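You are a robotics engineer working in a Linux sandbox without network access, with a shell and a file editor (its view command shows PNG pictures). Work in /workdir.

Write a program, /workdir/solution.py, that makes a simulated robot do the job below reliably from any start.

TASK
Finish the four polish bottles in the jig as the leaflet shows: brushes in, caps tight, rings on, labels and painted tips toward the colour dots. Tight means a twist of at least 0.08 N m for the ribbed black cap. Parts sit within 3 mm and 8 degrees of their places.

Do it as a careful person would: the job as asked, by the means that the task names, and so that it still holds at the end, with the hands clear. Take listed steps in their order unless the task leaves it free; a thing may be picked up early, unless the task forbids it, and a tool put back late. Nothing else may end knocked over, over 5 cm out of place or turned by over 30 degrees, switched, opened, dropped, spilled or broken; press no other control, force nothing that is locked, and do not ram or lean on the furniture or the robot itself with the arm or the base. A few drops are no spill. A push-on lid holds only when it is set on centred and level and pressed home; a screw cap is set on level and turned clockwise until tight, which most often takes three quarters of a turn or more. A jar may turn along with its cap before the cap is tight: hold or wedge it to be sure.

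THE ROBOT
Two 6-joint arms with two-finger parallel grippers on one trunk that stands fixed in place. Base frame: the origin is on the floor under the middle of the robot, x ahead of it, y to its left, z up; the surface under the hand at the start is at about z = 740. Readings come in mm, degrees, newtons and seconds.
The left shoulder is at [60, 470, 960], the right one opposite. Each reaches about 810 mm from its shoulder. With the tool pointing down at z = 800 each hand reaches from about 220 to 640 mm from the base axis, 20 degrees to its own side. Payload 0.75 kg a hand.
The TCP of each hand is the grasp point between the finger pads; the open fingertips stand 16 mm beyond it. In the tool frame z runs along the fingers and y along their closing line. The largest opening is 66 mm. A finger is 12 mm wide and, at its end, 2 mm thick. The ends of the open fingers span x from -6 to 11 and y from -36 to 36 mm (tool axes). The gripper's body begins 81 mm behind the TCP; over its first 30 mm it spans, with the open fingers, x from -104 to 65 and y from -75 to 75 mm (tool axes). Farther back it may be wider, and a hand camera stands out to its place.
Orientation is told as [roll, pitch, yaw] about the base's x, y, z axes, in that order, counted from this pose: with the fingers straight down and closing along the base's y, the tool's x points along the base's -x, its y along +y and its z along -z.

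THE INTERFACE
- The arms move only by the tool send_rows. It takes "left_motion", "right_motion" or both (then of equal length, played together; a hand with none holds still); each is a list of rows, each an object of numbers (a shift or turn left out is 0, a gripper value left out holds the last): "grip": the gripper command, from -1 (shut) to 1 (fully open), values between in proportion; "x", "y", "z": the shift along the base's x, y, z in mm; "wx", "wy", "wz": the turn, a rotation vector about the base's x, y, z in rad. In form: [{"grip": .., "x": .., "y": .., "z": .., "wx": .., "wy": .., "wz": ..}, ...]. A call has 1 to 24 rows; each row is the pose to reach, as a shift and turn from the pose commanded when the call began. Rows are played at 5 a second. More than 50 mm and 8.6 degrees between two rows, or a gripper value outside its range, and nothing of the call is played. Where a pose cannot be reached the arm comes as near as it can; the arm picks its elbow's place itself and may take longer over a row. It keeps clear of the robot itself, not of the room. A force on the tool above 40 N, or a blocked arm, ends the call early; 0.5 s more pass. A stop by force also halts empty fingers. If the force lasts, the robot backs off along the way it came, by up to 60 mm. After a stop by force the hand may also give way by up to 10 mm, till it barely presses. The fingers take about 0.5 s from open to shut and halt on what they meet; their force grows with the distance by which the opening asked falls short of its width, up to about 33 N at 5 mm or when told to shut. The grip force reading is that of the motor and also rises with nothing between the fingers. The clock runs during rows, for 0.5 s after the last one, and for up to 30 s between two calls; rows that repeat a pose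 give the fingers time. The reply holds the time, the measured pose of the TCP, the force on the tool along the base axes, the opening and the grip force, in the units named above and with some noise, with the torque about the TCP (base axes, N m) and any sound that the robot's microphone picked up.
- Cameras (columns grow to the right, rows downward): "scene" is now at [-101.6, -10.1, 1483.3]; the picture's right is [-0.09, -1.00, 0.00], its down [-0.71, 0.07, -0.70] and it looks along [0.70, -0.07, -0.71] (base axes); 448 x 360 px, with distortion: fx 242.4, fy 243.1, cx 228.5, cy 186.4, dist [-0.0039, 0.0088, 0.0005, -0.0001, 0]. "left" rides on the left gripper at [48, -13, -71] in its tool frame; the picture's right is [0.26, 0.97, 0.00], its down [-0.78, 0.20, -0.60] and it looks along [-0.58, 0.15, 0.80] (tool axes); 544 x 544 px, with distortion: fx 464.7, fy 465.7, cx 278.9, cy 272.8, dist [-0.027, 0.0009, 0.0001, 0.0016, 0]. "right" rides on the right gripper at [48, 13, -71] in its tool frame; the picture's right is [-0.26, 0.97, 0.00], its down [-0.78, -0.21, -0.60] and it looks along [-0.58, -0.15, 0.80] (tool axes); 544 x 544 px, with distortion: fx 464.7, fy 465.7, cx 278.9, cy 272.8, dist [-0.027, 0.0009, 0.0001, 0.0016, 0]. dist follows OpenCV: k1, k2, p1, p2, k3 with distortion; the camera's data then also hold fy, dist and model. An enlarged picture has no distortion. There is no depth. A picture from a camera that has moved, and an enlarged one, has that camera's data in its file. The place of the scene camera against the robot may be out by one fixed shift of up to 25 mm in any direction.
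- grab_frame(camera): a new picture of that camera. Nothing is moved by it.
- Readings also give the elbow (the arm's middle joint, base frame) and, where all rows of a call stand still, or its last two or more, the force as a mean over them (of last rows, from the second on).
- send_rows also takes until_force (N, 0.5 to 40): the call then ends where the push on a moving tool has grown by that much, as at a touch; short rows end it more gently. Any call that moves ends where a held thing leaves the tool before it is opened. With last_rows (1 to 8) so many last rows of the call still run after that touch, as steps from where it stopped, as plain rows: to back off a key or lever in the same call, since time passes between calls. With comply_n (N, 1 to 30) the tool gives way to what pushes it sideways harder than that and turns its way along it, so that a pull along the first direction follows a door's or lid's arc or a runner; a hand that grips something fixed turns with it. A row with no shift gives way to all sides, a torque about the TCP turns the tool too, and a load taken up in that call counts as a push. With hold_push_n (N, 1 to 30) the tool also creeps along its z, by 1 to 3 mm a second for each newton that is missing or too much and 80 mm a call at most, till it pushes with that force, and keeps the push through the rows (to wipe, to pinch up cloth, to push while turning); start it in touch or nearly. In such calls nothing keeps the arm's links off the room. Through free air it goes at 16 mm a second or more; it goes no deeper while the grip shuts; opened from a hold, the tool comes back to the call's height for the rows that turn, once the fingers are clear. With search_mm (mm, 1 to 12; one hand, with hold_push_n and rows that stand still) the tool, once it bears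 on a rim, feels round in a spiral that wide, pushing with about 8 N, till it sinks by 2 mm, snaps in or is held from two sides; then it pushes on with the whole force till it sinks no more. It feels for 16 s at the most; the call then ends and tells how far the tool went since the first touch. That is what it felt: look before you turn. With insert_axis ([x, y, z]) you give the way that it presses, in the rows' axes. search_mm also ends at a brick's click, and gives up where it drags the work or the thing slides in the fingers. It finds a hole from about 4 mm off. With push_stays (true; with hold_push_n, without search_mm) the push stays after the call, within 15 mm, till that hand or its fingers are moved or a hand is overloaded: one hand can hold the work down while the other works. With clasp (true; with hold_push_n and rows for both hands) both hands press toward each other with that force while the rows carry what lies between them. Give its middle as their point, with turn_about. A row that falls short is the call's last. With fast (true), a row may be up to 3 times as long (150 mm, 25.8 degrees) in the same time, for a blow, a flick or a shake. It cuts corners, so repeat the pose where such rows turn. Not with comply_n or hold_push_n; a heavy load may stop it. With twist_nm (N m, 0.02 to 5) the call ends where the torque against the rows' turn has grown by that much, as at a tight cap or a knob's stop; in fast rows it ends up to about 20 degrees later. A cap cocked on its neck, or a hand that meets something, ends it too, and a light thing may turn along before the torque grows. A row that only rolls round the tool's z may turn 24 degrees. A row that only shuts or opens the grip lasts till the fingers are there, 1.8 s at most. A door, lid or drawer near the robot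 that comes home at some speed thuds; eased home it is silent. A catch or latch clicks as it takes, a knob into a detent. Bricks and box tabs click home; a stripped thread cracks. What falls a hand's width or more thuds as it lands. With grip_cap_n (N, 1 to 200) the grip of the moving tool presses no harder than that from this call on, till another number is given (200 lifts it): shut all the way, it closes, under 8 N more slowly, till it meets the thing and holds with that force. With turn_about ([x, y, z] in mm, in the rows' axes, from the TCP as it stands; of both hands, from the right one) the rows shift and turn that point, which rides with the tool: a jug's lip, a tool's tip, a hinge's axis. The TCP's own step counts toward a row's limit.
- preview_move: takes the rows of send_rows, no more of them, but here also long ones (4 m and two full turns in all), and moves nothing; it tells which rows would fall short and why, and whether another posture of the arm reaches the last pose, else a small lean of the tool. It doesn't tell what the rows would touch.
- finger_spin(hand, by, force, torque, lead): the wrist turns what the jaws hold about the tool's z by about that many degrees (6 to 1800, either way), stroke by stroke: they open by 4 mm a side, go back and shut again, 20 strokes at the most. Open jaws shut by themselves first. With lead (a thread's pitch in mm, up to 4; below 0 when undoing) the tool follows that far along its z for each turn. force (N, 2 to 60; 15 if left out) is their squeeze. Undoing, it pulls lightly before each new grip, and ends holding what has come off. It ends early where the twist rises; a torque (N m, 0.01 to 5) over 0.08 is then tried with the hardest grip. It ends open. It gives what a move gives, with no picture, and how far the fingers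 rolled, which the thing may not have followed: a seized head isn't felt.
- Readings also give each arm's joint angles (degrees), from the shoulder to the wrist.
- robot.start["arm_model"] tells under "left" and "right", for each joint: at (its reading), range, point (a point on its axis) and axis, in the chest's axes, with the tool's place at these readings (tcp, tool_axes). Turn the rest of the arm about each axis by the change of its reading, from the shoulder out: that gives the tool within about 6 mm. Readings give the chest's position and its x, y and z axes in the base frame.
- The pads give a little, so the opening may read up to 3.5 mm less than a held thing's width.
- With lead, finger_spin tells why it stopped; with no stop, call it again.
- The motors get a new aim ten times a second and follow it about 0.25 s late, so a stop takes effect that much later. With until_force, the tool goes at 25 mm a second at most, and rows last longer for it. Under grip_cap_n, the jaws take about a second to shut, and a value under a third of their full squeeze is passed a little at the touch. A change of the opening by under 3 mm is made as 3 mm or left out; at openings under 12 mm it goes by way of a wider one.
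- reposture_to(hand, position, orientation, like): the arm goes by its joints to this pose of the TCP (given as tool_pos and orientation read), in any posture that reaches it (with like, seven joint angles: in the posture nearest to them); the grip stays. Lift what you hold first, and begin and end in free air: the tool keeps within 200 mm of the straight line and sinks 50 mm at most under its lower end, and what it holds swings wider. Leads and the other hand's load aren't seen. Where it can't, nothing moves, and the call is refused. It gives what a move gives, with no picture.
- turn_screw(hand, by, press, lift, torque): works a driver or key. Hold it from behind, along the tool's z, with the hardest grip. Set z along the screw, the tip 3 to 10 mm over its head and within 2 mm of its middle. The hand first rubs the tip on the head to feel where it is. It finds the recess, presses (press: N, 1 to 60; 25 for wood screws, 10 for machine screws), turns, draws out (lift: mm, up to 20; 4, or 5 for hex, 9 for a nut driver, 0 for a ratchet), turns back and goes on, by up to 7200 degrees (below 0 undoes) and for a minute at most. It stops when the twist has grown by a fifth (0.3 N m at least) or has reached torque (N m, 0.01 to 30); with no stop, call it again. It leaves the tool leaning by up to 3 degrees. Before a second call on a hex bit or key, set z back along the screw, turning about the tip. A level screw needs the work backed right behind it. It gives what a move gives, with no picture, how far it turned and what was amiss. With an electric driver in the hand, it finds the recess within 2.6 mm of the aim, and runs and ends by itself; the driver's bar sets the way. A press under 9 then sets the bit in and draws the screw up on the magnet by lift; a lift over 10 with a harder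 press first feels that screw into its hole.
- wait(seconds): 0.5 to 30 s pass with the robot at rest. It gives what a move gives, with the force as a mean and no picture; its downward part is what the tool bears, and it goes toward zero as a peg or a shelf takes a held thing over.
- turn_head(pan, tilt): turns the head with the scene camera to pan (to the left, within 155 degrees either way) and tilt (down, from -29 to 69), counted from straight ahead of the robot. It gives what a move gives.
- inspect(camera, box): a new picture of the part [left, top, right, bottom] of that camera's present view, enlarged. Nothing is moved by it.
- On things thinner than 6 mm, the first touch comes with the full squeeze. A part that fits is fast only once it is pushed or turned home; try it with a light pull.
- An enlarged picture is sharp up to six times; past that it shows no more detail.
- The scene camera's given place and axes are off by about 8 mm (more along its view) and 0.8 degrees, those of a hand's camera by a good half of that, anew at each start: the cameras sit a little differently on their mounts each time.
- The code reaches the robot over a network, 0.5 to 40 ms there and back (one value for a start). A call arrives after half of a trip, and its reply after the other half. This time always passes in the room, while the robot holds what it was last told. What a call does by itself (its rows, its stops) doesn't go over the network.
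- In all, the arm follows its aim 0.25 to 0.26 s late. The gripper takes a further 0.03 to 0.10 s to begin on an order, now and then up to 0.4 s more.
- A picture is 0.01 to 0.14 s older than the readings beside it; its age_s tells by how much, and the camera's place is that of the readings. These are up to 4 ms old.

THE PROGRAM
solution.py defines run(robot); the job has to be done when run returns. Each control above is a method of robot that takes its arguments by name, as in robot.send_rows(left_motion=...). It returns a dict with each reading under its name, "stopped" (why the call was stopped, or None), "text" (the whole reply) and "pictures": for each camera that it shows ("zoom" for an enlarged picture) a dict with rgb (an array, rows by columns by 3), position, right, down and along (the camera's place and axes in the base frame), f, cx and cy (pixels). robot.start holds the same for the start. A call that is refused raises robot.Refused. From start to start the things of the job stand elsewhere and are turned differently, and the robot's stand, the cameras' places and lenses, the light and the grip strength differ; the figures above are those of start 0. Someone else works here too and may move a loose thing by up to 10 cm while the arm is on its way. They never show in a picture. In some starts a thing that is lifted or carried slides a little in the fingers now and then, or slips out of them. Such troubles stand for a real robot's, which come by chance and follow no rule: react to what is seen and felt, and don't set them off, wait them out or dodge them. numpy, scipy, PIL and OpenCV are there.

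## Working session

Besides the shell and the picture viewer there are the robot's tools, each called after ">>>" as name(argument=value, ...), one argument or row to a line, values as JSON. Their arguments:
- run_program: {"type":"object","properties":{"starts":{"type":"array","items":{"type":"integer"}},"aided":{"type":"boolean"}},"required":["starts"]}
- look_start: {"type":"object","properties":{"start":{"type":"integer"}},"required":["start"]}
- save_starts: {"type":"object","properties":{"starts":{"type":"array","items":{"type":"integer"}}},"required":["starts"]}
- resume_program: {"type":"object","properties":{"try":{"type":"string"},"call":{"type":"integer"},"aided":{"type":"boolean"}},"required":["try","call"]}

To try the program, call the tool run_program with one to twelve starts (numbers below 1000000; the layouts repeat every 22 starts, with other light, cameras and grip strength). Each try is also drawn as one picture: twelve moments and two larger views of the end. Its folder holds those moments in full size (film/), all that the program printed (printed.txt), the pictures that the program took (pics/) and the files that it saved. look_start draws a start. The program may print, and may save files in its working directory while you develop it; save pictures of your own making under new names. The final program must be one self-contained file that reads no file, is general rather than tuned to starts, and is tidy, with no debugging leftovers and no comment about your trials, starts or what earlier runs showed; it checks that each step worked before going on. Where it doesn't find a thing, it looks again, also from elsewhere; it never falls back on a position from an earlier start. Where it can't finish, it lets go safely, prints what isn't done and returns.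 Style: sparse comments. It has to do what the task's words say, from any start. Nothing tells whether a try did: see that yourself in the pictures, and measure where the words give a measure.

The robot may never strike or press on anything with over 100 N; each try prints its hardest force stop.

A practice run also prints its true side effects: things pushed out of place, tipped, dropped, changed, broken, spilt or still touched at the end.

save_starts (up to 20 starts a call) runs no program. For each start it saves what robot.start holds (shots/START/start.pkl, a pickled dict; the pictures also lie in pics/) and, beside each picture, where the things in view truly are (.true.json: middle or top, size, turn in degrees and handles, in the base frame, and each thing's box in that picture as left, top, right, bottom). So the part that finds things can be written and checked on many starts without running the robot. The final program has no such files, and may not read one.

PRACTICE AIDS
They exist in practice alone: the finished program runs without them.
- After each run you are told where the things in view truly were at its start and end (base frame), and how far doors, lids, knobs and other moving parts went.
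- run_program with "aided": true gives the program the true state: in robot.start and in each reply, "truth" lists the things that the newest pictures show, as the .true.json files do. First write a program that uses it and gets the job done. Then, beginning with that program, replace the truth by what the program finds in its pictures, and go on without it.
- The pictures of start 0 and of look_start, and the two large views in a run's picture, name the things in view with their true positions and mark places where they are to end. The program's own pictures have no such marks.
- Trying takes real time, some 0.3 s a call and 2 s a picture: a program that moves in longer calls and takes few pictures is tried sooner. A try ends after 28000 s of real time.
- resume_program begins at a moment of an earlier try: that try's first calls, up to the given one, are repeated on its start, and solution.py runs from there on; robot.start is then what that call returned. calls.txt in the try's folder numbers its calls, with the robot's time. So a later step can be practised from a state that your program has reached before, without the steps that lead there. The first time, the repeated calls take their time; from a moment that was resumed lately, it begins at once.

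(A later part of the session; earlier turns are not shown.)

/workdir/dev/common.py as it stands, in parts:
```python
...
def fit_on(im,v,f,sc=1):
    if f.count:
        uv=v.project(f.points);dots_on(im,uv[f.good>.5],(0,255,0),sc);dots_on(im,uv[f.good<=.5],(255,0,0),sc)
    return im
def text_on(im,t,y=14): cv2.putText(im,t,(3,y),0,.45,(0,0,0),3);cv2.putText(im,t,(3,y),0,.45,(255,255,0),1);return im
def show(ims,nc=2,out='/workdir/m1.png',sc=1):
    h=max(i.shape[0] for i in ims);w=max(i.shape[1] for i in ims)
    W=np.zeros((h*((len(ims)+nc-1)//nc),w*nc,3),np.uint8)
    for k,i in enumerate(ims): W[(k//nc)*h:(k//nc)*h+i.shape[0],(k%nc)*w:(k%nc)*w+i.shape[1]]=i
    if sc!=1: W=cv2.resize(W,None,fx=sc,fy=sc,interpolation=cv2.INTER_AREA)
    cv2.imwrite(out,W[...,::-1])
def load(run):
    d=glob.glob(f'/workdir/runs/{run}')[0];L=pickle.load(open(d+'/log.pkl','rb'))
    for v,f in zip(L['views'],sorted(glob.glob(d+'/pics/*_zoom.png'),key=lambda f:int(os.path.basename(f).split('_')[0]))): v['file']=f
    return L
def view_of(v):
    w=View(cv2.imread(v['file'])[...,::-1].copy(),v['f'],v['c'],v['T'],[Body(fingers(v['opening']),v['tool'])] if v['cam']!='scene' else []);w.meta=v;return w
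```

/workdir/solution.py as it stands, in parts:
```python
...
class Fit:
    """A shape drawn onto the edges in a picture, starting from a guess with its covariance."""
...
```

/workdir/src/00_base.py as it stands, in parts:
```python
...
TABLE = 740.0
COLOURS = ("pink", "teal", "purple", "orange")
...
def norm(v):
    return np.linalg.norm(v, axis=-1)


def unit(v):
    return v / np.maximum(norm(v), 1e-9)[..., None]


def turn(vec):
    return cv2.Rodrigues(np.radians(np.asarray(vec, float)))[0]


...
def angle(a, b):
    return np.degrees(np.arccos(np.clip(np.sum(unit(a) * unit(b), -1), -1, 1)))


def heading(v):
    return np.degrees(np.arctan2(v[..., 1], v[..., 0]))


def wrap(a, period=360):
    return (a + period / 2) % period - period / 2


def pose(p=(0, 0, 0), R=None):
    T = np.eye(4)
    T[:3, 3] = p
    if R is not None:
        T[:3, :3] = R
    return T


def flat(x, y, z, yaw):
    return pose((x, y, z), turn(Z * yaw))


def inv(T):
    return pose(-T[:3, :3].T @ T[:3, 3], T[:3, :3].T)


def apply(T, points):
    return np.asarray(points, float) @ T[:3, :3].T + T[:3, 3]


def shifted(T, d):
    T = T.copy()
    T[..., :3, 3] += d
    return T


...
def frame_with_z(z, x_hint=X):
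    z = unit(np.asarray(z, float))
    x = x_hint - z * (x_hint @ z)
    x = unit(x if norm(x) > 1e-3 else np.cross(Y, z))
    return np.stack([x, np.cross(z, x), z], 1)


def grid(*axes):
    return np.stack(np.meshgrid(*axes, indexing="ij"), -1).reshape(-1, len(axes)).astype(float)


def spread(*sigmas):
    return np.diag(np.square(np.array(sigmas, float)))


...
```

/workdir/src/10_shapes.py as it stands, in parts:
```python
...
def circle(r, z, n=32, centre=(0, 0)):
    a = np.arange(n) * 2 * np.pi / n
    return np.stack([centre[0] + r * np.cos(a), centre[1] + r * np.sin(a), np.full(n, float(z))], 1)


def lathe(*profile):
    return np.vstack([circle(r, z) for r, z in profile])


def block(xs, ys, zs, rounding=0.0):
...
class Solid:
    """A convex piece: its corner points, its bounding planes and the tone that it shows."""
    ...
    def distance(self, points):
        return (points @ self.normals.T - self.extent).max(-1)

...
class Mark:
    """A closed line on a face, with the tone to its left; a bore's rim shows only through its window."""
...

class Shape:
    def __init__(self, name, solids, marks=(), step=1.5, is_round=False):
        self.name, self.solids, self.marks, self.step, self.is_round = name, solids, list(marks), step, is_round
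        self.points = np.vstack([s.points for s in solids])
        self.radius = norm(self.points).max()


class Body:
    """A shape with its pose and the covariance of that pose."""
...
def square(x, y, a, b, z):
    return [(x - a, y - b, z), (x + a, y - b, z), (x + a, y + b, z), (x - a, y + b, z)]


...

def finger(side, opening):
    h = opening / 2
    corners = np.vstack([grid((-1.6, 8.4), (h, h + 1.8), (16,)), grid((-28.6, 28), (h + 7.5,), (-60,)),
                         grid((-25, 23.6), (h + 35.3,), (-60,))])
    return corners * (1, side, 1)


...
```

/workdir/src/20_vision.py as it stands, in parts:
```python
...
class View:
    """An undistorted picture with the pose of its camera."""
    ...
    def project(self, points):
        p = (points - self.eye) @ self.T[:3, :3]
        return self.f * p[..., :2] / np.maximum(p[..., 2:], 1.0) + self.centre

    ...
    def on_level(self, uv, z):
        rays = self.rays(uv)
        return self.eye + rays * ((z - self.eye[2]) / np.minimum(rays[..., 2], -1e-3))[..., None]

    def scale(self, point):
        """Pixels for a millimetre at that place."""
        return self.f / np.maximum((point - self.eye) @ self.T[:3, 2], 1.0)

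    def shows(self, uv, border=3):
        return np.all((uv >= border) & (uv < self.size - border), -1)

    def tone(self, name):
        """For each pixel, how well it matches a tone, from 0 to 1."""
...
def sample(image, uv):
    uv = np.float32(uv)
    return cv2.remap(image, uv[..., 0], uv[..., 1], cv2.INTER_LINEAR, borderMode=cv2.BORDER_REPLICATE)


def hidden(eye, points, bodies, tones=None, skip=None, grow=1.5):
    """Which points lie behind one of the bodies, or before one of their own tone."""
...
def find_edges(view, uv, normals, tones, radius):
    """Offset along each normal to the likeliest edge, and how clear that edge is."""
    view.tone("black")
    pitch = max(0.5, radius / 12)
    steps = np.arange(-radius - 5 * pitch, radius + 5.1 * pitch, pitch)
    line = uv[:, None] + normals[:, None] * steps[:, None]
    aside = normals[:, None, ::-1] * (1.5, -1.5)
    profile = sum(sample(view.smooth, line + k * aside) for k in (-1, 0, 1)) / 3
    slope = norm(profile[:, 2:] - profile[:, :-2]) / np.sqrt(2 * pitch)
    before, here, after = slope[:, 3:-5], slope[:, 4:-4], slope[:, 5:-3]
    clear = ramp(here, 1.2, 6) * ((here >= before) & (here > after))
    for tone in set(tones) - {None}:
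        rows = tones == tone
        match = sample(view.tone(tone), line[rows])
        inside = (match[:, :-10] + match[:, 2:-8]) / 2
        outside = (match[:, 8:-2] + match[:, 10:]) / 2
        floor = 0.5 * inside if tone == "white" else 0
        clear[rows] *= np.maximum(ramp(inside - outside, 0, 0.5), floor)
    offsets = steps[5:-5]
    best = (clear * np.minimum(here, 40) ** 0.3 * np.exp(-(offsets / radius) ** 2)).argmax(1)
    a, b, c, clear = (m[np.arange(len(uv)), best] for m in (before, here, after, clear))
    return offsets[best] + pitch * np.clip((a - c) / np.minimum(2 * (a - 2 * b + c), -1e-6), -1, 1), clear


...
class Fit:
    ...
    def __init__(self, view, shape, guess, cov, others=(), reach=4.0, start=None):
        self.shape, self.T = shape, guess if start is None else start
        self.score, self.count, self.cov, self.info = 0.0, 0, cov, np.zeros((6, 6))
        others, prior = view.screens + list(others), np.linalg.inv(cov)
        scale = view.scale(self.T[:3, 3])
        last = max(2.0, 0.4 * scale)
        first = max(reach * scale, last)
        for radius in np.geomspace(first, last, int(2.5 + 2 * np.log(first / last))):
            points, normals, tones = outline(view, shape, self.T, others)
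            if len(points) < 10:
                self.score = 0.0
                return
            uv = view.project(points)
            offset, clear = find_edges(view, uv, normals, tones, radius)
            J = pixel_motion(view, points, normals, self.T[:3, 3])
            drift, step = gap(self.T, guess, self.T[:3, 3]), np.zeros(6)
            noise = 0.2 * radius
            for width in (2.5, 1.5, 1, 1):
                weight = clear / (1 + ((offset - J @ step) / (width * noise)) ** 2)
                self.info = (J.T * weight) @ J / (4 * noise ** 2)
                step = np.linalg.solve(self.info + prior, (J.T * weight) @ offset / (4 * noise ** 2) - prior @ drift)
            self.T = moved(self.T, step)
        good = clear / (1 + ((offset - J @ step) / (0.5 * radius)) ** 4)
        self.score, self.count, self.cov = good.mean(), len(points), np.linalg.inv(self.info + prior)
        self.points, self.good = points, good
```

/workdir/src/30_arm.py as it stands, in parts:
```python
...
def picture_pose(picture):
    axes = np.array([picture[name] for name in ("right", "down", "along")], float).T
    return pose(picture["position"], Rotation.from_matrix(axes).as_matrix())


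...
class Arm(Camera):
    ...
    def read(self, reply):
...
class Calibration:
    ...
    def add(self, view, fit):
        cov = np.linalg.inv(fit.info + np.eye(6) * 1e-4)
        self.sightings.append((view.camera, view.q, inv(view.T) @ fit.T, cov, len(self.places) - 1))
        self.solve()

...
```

View /workdir/m1.png

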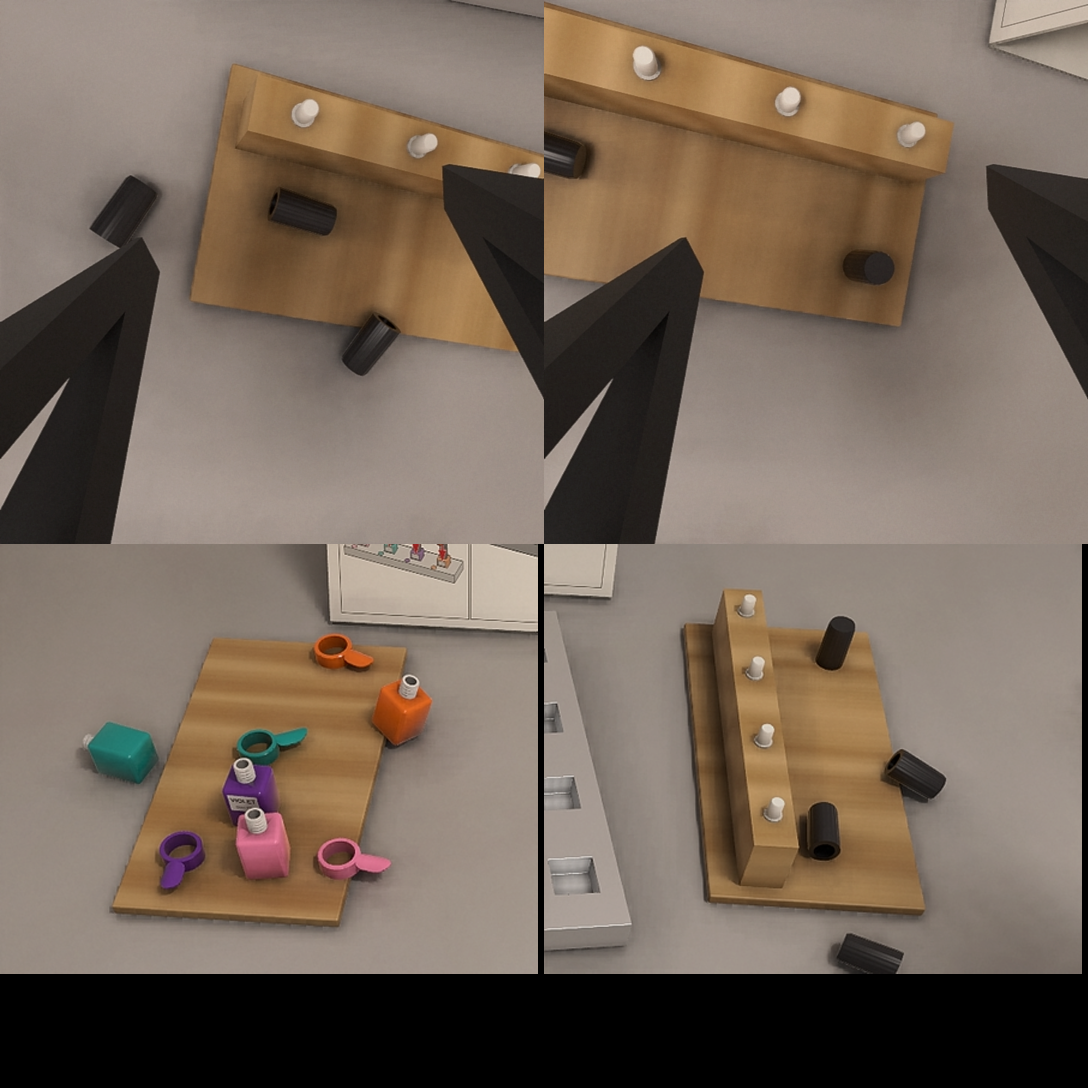

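```bash
cd /workdir; python3 - <<'E'
exec(open('/workdir/dev/common.py').read())
L=load('010_start4');off=L['jig'][:3,3]-np.array(L['truth']['capping jig'][0]['centre'])-[0,0,13];print(off)
S=[view_of(v) for v in L['views'] if v['tag']=='survey' and v['cam']=='right']
w=S[0]
print('rack top',w.on_level([[256,73],[247,132]],790)-off,'foot',w.on_level([[236,147]],748)-off,'board',w.on_level([[232,64],[191,300]],748)-off)
w=S[1]
print('rack top',w.on_level([[953-544,121],[945-544,171]],790)-off,'board',w.on_level([[900-544,326]],748)-off)
w=[view_of(v) for v in L['views'] if v['tag']=='scene'][0]
print('leaflet',w.on_level(np.array([[331,623-544],[537,631-544]])/1.2,740)-off)
# label
def bottle(c): return Shape('bottle',[Solid(block((-14,14),(-14,14),(-24,12),3),c),Solid(lathe((6.2,12.5),(6.2,24)),'white')],[Mark(circle(4.2,24,16))])
ims=[]
for run in ['010_start4','010_start13','010_start20','010_start6','009_start3','009_start15']:
    L=load(run);off=L['jig'][:3,3]-np.array(L['truth']['capping jig'][0]['centre'])-[0,0,13]
    for v in L['views']:
        if v['tag'][0]=='part' and 'square' in v['tag'][1]['name'] and v['tag'][1]['tilt']==0:
            t=v['tag'][1];w=view_of(v);c=t['name'].split()[1]
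            f=Fit(w,bottle(c),flat(*(t['centre']+off),t['yaw']),spread(4,4,1,.5,.5,3),reach=5)
            ca=-unit(w.eye-f.T[:3,3])@f.T[:3,1]
            if ca>.2:
                g=grid(np.arange(24,-24,-.1),np.arange(-16,16,.1));P=np.c_[g[:,1],0*g[:,0]-14,g[:,0]]
                im=sample(w.image,w.project(apply(f.T,P)).reshape(480,320,2));m=sample(w.tone('white'),w.project(apply(f.T,P)).reshape(480,320,2))[140:]>.5
                if m.any(): print(c,ca,10-np.flatnonzero(m.mean(1)>.1)[[0,-1]]*.1,np.flatnonzero(m.mean(0)>.1)[[0,-1]]*.1-16)
                ims.append(np.uint8(im.clip(0,255)))
show(ims,6,sc=.5)
E
```

```text
[-5.65 -1.68  0.  ]
rack top [[ 450.03 -195.09  790.  ]
 [ 451.05 -224.33  790.  ]] foot [[ 451.7  -222.39  748.  ]] board [[ 440.63 -176.58  748.  ]
 [ 442.58 -314.59  748.  ]]
rack top [[ 699.42 -193.79  790.  ]
 [ 700.13 -221.43  790.  ]] board [[ 710.25 -313.28  748.  ]]
leaflet [[736.83 301.18 740.  ]
 [742.91 140.68 740.  ]]
purple 0.24865528897189104 [ 7.6 -7.2] [-11.3   9.2]
teal 0.22660546828308065 [ 8.7 -8. ] [-11.    9.4]
teal 0.36220223902170956 [  8.1 -19.3] [-15.1  12.5]
orange 0.2145918291257519 [10.  -6.7] [-8.6 15.9]
pink 0.3313785941399367 [ 7.6 -6.6] [-9.8 10.4]
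purple 0.21942014712296048 [ 10. -20.] [-16.   -2.1]
teal 0.356140687863123 [ 8.1 -6.9] [-10.5  15.9]
```

View /workdir/m1.png

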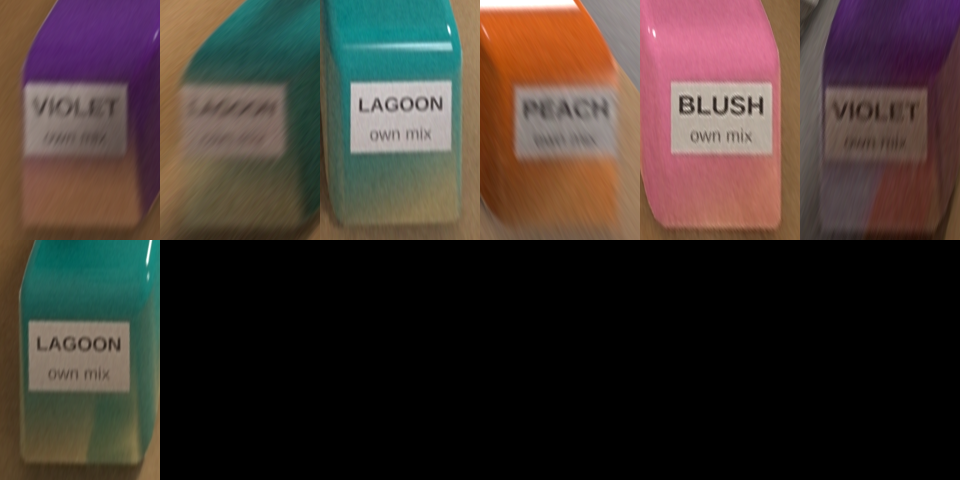

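```bash
cd /workdir; python3 - <<'E'
exec(open('/workdir/dev/common.py').read())
ims=[]
for s in range(22):
    st=pickle.load(open(f'/workdir/shots/{s}/start.pkl','rb'));p=st['pictures']['scene']
    w=View(p['rgb'],p['f'],(p['cx'],p['cy']),picture_pose(p))
    xs=np.arange(900,150,-4.);ys=np.arange(750,-650,-4.)
    g=grid(xs,ys);im=np.uint8(sample(w.image,w.project(np.c_[g,0*g[:,0]+740]).reshape(len(xs),len(ys),2)).clip(0,255))
    for x in (740,230): im[int((900-x)/4),::3]=(255,0,0)
    for y in (500,-455): im[::3,int((750-y)/4)]=(255,0,0)
    ims.append(text_on(im,str(s)))
show(ims,4)
E
```

```text
(no output)
```

View /workdir/m1.png

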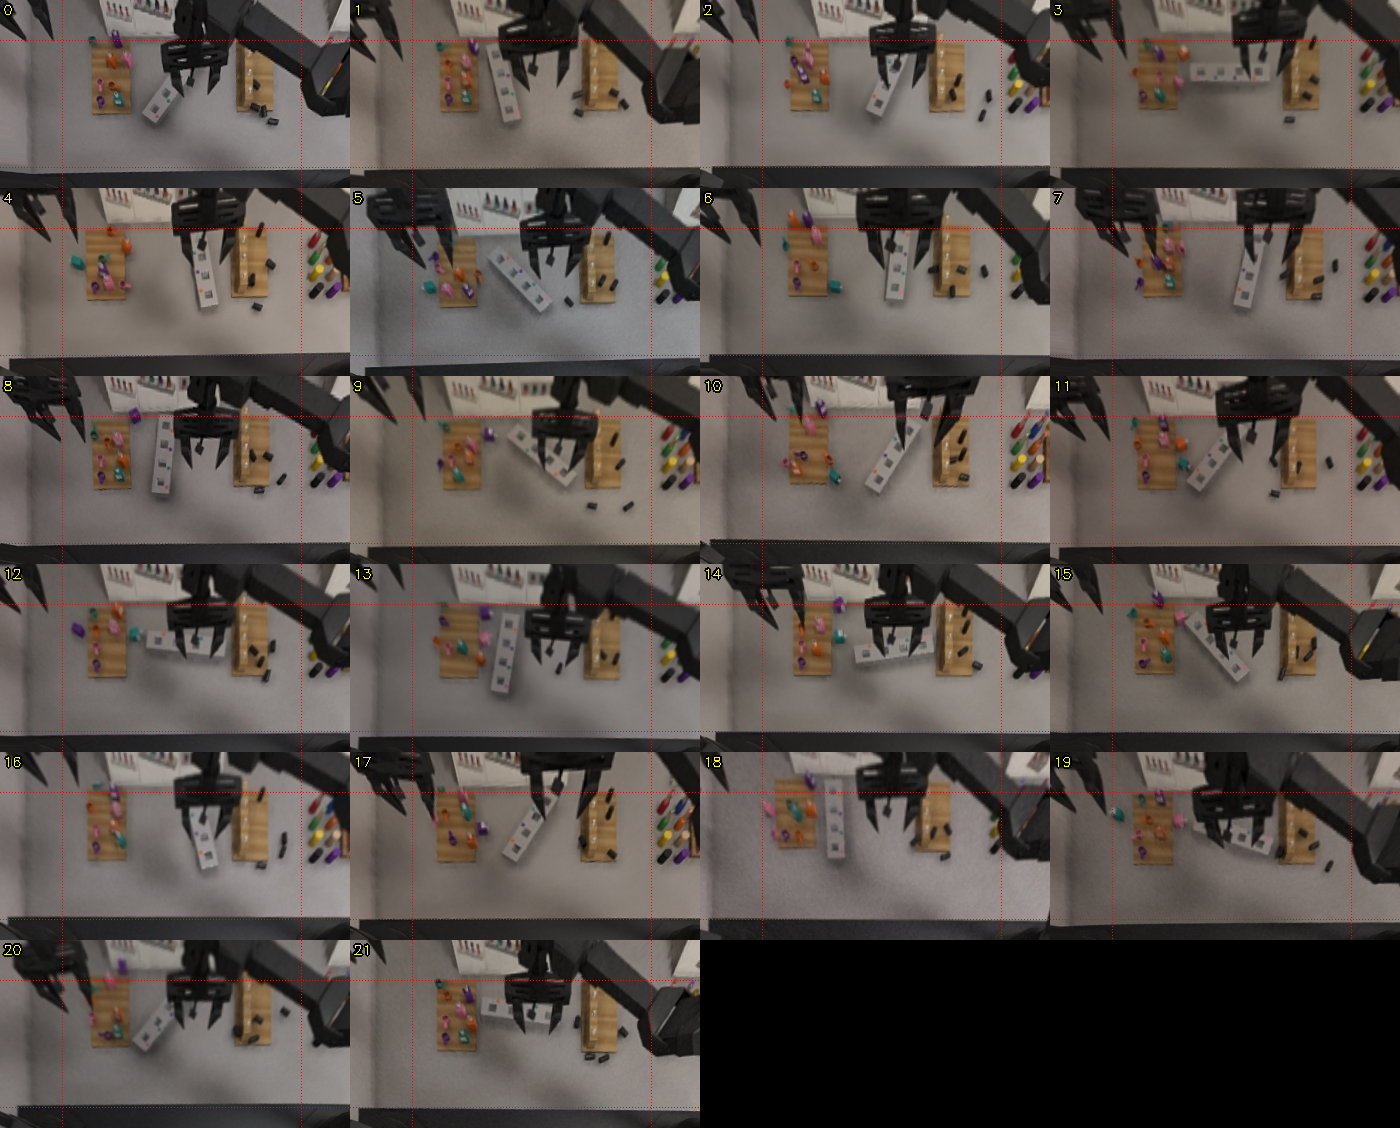

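```bash
cd /workdir; python3 - <<'E'
s=open('src/10_shapes.py').read()
s=s.replace('''class Shape:
    def __init__(self, name, solids, marks=(), step=1.5, is_round=False):
        self.name, self.solids, self.marks, self.step, self.is_round = name, solids, list(marks), step, is_round
        self.points = np.vstack([s.points for s in solids])
''','''class Shape:
    """Solids and marks, with the attitudes in which the thing may be found."""

    def __init__(self, name, solids, marks=(), step=1.5, attitudes=()):
        self.name, self.solids, self.marks, self.step = name, solids, list(marks), step
        self.attitudes, self.tone = attitudes, solids[0].tone
        self.points = np.vstack([s.points for s in solids])
''')
s=s.replace('''def finger(side, opening):''','''def attitudes(*groups):
    return np.array([turn(Z * azimuth) @ turn(Y * tilt) @ turn(Z * spin)
                     for tilts, azimuths, spins in groups for tilt, azimuth, spin in grid(tilts, azimuths, spins)])


def around(step, end=360):
    return np.arange(0, end, step)


BOTTLE_ATTITUDES = attitudes(([0], around(10, 90), [0]), ([90], around(12), [0]),
                             ([22, 48, 70], around(20), [0, 30, 60]))
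RING_ATTITUDES = attitudes(([0, 180], around(15), [0]), ([25], around(60), around(20)),
                           ([90], around(20), [-70, 70]))
LABEL = np.array([(-10, -14.2, -6.6), (10, -14.2, -6.6), (10, -14.2, 7.4), (-10, -14.2, 7.4)])


def bottle(colour, labelled=False):
    """The label is on its -y face."""
    solids = [Solid(block((-14, 14), (-14, 14), (-24, 12), 3), colour), Solid(lathe((6.2, 12.5), (6.2, 24)), "white")]
    marks = [Mark(circle(4.2, 24, 16))] + [Mark(LABEL, -Y, "white")] * labelled
    return Shape("bottle", solids, marks, attitudes=BOTTLE_ATTITUDES)


def ring(colour):
    """The painted tip points along -y."""
    edge = ((5.4, -14), (6.3, -16.5), (6.8, -20), (6.5, -29), (5.1, -32.4), (2.7, -35.2), (0.6, -36.6), (0, -14))
    nail = [(side * x, y, 5.4 - 3.4 * (x / 6.8) ** 2) for x, y in edge for side in (-1, 1)]
    marks = [Mark(circle(10.9, z)[::-1], tone=colour, window=(10.9, -z)) for z in (-5, 5)]
    return Shape("ring", [Solid(lathe((14, -5), (14, 5)), colour), Solid(nail, colour)], marks,
                 attitudes=RING_ATTITUDES)


CAP = Shape("cap", [Solid(lathe((9.9, -18), (9.9, 15.4), (8.9, 18)), "black")],
            attitudes=attitudes(([0], [0], [0]), ([90], around(10, 180), [0]), ([68], around(20), [0])))
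BRUSH_HEAD = [Solid(lathe((4.5, 14.1), (4.5, 25), (3.75, 26)), "white"), Solid(lathe((6, 12.6), (6, 14.1)), "white")]
BRUSH = Shape("brush", BRUSH_HEAD, step=1.0)
BOTTLE_BOARD = Shape("board", [Solid(block((-135, 135), (-75, 75), (-8, 0), 1), "wood")], step=6)
BRUSH_BOARD = Shape("board", [Solid(block((-135, 135), (-70, 70), (-8, 0), 1), "wood"),
                              Solid(block((-125, 125), (21, 51), (0, 42)), "wood", traced=False)],
                    [Mark(square(0, 36, 125, 15, 42), step=6)], step=6)
RACK_HOLES = np.array([(x, 36, 29.4) for x in (-99, -33, 33, 99)])


def finger(side, opening):''')
open('src/10_shapes.py','w').write(s)
s=open('src/20_vision.py').read()
s=s.replace("pitch = max(0.5, radius / 12)","pitch = max(0.5, radius / 12, min(radius, 5) / 4)")
s=s.replace("last = max(2.0, 0.4 * scale)","last = max(2.0, 0.6 * scale)")
s=s.replace("""        floor = 0.5 * inside if tone == "white" else 0
""","""        floor = 0.8 * inside if tone == "white" else 0.3 * (1 - outside)
""")
s=s.replace("noise = 0.2 * radius","noise = 0.15 * radius")
open('src/20_vision.py','w').write(s)
E
cat >> src/25_find.py <<'E'


def spot_board(view, shape, others):
    """Fits a board to the largest patch of wood."""
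    wood = cv2.morphologyEx(np.uint8(view.tone("wood") > 0.5), cv2.MORPH_OPEN, np.ones((5, 5)))
    patches = cv2.findContours(wood, cv2.RETR_EXTERNAL, cv2.CHAIN_APPROX_SIMPLE)[0]
    if not patches:
        return None
    border = view.on_level(max(patches, key=cv2.contourArea)[:, 0], TABLE + 8)
    (x, y), (a, b), yaw = cv2.minAreaRect(np.float32(border[:, :2]))
    cov = spread(20, 20, 0.5, 0.1, 0.1, 5)
    fits = [Fit(view, shape, flat(x, y, TABLE + 8, yaw + 90 * (b > a) + flip), cov, others, 25) for flip in (0, 180)]
    best = max(fits, key=lambda fit: fit.score)
    return best if best.score > 0.45 else None


def floor_at(point, supports):
    for body in supports:
        solid = body.shape.solids[0]
        if solid.distance(np.r_[apply(inv(body.T), point)[:2], solid.centre[2]]) < 0:
            return body.at[2]
    return TABLE


def levelled(shape, T):
    """The pose made exactly upright or lying if it nearly is, else None."""
    R = T[:3, :3]
    axes = {"bottle": (X, -X, Y, -Y, Z), "ring": (Z, -Z), "cap": (Z, -Z, unit(R[2] * (1, 1, 0)))}.get(shape.name, ())
    for axis in axes:
        tilt = angle(R @ axis, Z)
        if tilt < 8 and norm(axis) > 0:
            return pose(T[:3, 3], turn(unit(np.cross(R @ axis, Z)) * tilt) @ R)
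    return None


def grounded(shape, T, eye, supports):
    """The pose slid along the line of sight till the thing rests on what is under it."""
    floor = TABLE if levelled(shape, T) is None else floor_at(T[:3, 3], supports)
    ray = T[:3, 3] - eye
    return shifted(T, ray / ray[2] * (floor - apply(T, shape.points)[:, 2].min()))


def at_rest(view, fit, others, supports):
    """Fits again, knowing that the thing is at rest."""
    level = levelled(fit.shape, fit.T)
    options = []
    for T, cov in ((level, spread(3, 3, 0.6, 0.4, 0.4, 5)), (fit.T, spread(3, 3, 1.5, 5, 5, 5))):
        if T is not None:
            options.append(Fit(view, fit.shape, grounded(fit.shape, T, view.eye, supports), cov, others, 1.5))
            options[-1].score += 0.05 * (T is level) - 0.04 * (T[2, 2] < -0.5 and fit.shape.name == "ring")
    fit.score -= 0.1
    return max(options + [fit], key=lambda option: option.score)


def stamp(canvas, uv, value):
    cv2.fillConvexPoly(canvas, np.int32(np.round(cv2.convexHull(np.float32(uv)) * 8)), value, shift=3)


def proposals(view, shape, at, span, others, count):
    """Poses near a point in which the shape covers the most of its tone."""
    half = int(shape.radius * 1.15 + 2)
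    size = 2 * (half + int(span)) + 1
    patch = View(np.zeros((size, size, 3), np.uint8), norm(at - view.eye), (size // 2, size // 2),
                 pose(view.eye, frame_with_z(at - view.eye, view.T[:3, 0])))
    pixels = grid(range(size), range(size))[:, ::-1]
    rays = patch.rays(pixels)
    uv = view.project(view.eye + 100 * rays).reshape(size, size, 2)
    blur = max(0.4 * view.scale(at), 0.3)
    own, white = (sample(cv2.GaussianBlur(view.tone(name), (0, 0), blur), uv) for name in (shape.tone, "white"))
    if shape.name == "cap":
        own = cv2.morphologyEx(own, cv2.MORPH_CLOSE, np.ones((4, 4)))
    if shape.name == "bottle":
        own = np.maximum(own, white * cv2.morphologyEx(own, cv2.MORPH_CLOSE, np.ones((17, 17))) * 0.6)
    tones = np.full(len(rays), shape.tone, object)
    known = view.shows(uv) & ~hidden(view.eye, view.eye + (patch.f - 8) * rays, view.screens + others,
                                     tones, grow=0.5).reshape(size, size)
    evidence = [np.float32((2 * own - 1) * known), np.float32((white - 0.7) * known)]
    found = []
    for R in shape.attitudes:
        T, canvas = pose(at, R), np.zeros((size, size), np.uint8)
        for solid in sorted(shape.solids, key=lambda solid: -norm(apply(T, solid.centre) - view.eye)):
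            stamp(canvas, patch.project(apply(T, solid.points)), 1 + (solid.tone != shape.tone))
        rims = [np.float32(patch.project(apply(T, mark.points))) for mark in shape.marks if mark.window]
        if rims:
            area, hole = cv2.intersectConvexConvex(*map(cv2.convexHull, rims))
            if area > 4:
                stamp(canvas, hole, 0)
        canvas = canvas[size // 2 - half:size // 2 + half + 1, size // 2 - half:size // 2 + half + 1]
        match = sum(cv2.matchTemplate(evidence[i - 1], np.float32(canvas == i), cv2.TM_CCORR)
                    for i in range(1, canvas.max() + 1))
        _, worth, _, corner = cv2.minMaxLoc(match)
        found.append((worth, pose(view.eye + patch.f * patch.rays(np.add(corner, half)), R)))
    chosen = []
    for worth, T in sorted(found, key=lambda option: -option[0]):
        if worth > 0.25 * shape.radius ** 2 and len(chosen) < count and all(differ(shape, T, U) for U in chosen):
            chosen.append(T)
    return chosen


def differ(shape, A, B):
    if norm(A[:3, 3] - B[:3, 3]) > 6:
        return True
    R = A[:3, :3].T @ B[:3, :3]
    spin = abs(wrap(heading(R[:, 0]), 90 if shape.name == "bottle" else 360))
    return R[2, 2] < 0.92 or (spin > 22 and shape.name in ("bottle", "ring"))


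def detect(view, shape, at, span, others, supports):
    """The best fit of a thing that rests near a point, or None."""
    fits = []
    for T in proposals(view, shape, at, span, others, 14 if shape.name == "bottle" else 8):
        guess = grounded(shape, T, view.eye, supports)
        fits.append(Fit(view, shape, guess, spread(8, 8, 3, 10, 10, 12), others, 3.5))
    fits = [at_rest(view, fit, others, supports) for fit in sorted(fits, key=lambda fit: -fit.score)[:4]]
    return max(fits, key=lambda fit: fit.score, default=None)
E
cat > dev/b3.py <<'E'
exec(open('/workdir/dev/common.py').read())
def kind_of(n): return 'ring' if 'ring' in n else 'bottle' if 'square' in n else 'cap' if 'ribbed' in n else None
rng=np.random.default_rng(0);bad=[];stats={}
for run in sys.argv[1:] or ['010_start4','010_start13','010_start20','010_start6','009_start3','009_start15']:
    L=load(run);off=L['jig'][:3,3]-np.array(L['truth']['capping jig'][0]['centre'])-[0,0,13]
    sc=[view_of(v) for v in L['views'] if v['tag']=='scene'];sup=[]
    for w,sh in zip(sc,(BOTTLE_BOARD,BRUSH_BOARD)):
        f=spot_board(w,sh,[]);sup.append(Body(sh,f.T));print(run,'board %.2f'%f.score,f.T[:3,3]-off,'%.1f'%heading(f.T[:3,0]))
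    jobs=[(view_of(v),v['tag'][1],'hand') for v in L['views'] if v['tag'][0]=='part']
    jobs+=[(sc[int(t['centre'][1]<0)],t,'scene') for k,l in L['truth'].items() for t in l if kind_of(k)]
    for w,t,cam in jobs:
        kind=kind_of(t['name'])
        if not kind: continue
        c=next((c for c in COLOURS if c in t['name']),None);sh={'ring':lambda:ring(c),'bottle':lambda:bottle(c),'cap':lambda:CAP}[kind]()
        at=np.array(t['centre'])+off+rng.normal(0,3,3)
        if not w.shows(w.project(at),15): continue
        t0=time.time();f=detect(w,sh,at,12 if kind=='cap' else 22,sup[1:],sup);dt=time.time()-t0
        if f is None: print('none',t['name'],cam);bad.append((w,None,at,t));continue
        p=apply(f.T,(0,-11,0)) if kind=='ring' else f.T[:3,3];e=p-off-t['centre'];tilt=angle(f.T[:3,2],Z)
        et=abs(tilt-t['tilt']) if kind!='cap' else min(abs(tilt-t['tilt']),abs(180-tilt-t['tilt']))
        ey=wrap(heading(f.T[:3,0])-t['yaw'],90 if kind=='bottle' else 360) if t['tilt']==0 and kind!='cap' else 0
        stats.setdefault((kind,cam),[]).append([*np.abs(e),et,abs(ey),f.score,dt])
        if norm(e)>5 or et>6 or abs(ey)>5 or f.score<.62: print('  BAD',len(bad),t['name'],cam,e,'tilt %.0f/%d yaw %.1f score %.2f'%(tilt,t['tilt'],ey,f.score));bad.append((w,f,at,t))
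for k,v in stats.items(): print(k,len(v),'med',np.median(v,0),'p90',np.percentile(v,90,axis=0)[:5],'minscore %.2f'%np.array(v)[:,5].min())
ims=[]
for i,(w,f,at,t) in enumerate(bad[:20]):
    s=4/w.scale(at);im=canvas(w,s)
    if f: fit_on(im,w,f,s)
    c=(w.project(at)*s).astype(int);im=np.pad(im,((150,150),(150,150),(0,0)))[c[1]:c[1]+300,c[0]:c[0]+300].copy();ims.append(text_on(im,str(i)))
if ims: show(ims,5)
E
time python3 dev/b3.py
```

```text
Traceback (most recent call last):
  File "/workdir/dev/b3.py", line 8, in <module>
    f=spot_board(w,sh,[]);sup.append(Body(sh,f.T));print(run,'board %.2f'%f.score,f.T[:3,3]-off,'%.1f'%heading(f.T[:3,0]))
                                             ^^^
AttributeError: 'NoneType' object has no attribute 'T'

real	0m0.354s
user	0m0.330s
sys	0m0.024s
```

```bash
cd /workdir; python3 - <<'E'
exec(open('/workdir/dev/common.py').read())
ims=[]
for run in ['010_start4','010_start13','010_start20','010_start6','009_start3','009_start15']:
    L=load(run);off=L['jig'][:3,3]-np.array(L['truth']['capping jig'][0]['centre'])-[0,0,13]
    for w,sh,y in zip([view_of(v) for v in L['views'] if v['tag']=='scene'],(BOTTLE_BOARD,BRUSH_BOARD),(310,-245)):
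        f=Fit(w,sh,flat(*(off+[576,y,748]),0),spread(20,20,.5,.1,.1,5),reach=3)
        hsv=w.tones['hsv'];m=w.tone('wood')>.5
        print(run,'%.2f'%f.score,f.T[:3,3]-off,[np.percentile(c[m],[2,50,98]) for c in hsv],np.median(w.image[~m],0),np.median(hsv[1][~m]))
        if len(ims)<4: ims+=[fit_on(canvas(w),w,f),np.uint8(np.dstack([w.tone('wood'),w.tone('orange' if y>0 else 'black'),w.tone('white')])*255)]
show(ims,2)
E
```

```text
010_start4 0.35 [575.26 309.45 747.79] [array([26.23, 30.8 , 32.82]), array([0.43, 0.54, 0.59]), array([ 87.55, 147.17, 167.95])] [148.36 133.82 124.12] 0.1566599
010_start4 0.66 [ 579.53 -245.93  748.14] [array([28.58, 32.05, 33.65]), array([0.41, 0.51, 0.59]), array([ 38.69, 145.38, 178.51])] [147.83 136.52 127.83] 0.13251969
010_start13 0.72 [576.87 310.02 748.12] [array([27.9 , 31.94, 33.43]), array([0.42, 0.5 , 0.56]), array([ 89.61, 144.12, 165.66])] [135.08 127.21 123.28] 0.07990761
010_start13 0.62 [ 575.48 -244.33  747.79] [array([29.78, 32.33, 34.58]), array([0.4 , 0.48, 0.57]), array([ 48.03, 145.82, 182.18])] [151.38 144.   140.31] 0.06551322
010_start20 0.67 [576.51 310.13 747.89] [array([25.58, 31.61, 34.43]), array([0.4, 0.5, 0.6]), array([ 81.74, 145.  , 171.  ])] [144.88 137.32 134.8 ] 0.06671889
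010_start20 0.67 [ 576.58 -245.02  747.56] [array([30.15, 32.81, 35.28]), array([0.39, 0.47, 0.55]), array([ 48.13, 150.66, 181.21])] [150.99 145.35 141.97] 0.053474702
010_start6 0.67 [579.57 310.89 748.17] [array([24.04, 31.67, 33.9 ]), array([0.43, 0.53, 0.74]), array([ 86.36, 149.34, 170.84])] [148.27 138.67 129.07] 0.124814674
010_start6 0.63 [ 574.28 -244.01  748.04] [array([30.38, 33.32, 35.71]), array([0.4 , 0.5 , 0.57]), array([ 44.4 , 149.13, 181.07])] [148.36 141.58 132.85] 0.10422547
009_start3 0.73 [576.19 310.39 747.78] [array([26.33, 31.33, 33.46]), array([0.42, 0.54, 0.6 ]), array([ 88.27, 144.21, 165.53])] [145.82 132.66 121.52] 0.16325623
009_start3 0.65 [ 577.66 -245.51  747.07] [array([29.52, 32.37, 34.51]), array([0.4 , 0.52, 0.59]), array([ 41.2 , 143.6 , 180.35])] [149.77 139.53 128.37] 0.13814402
009_start15 0.76 [578.14 310.53 747.66] [array([25.46, 31.02, 33.26]), array([0.43, 0.54, 0.64]), array([ 85.26, 144.45, 167.46])] [144.59 131.56 122.07] 0.15194559
009_start15 0.59 [ 573.11 -246.09  748.06] [array([29.1 , 31.91, 34.21]), array([0.4 , 0.52, 0.61]), array([ 42.35, 145.58, 181.35])] [151.41 140.67 129.93] 0.13723114
```

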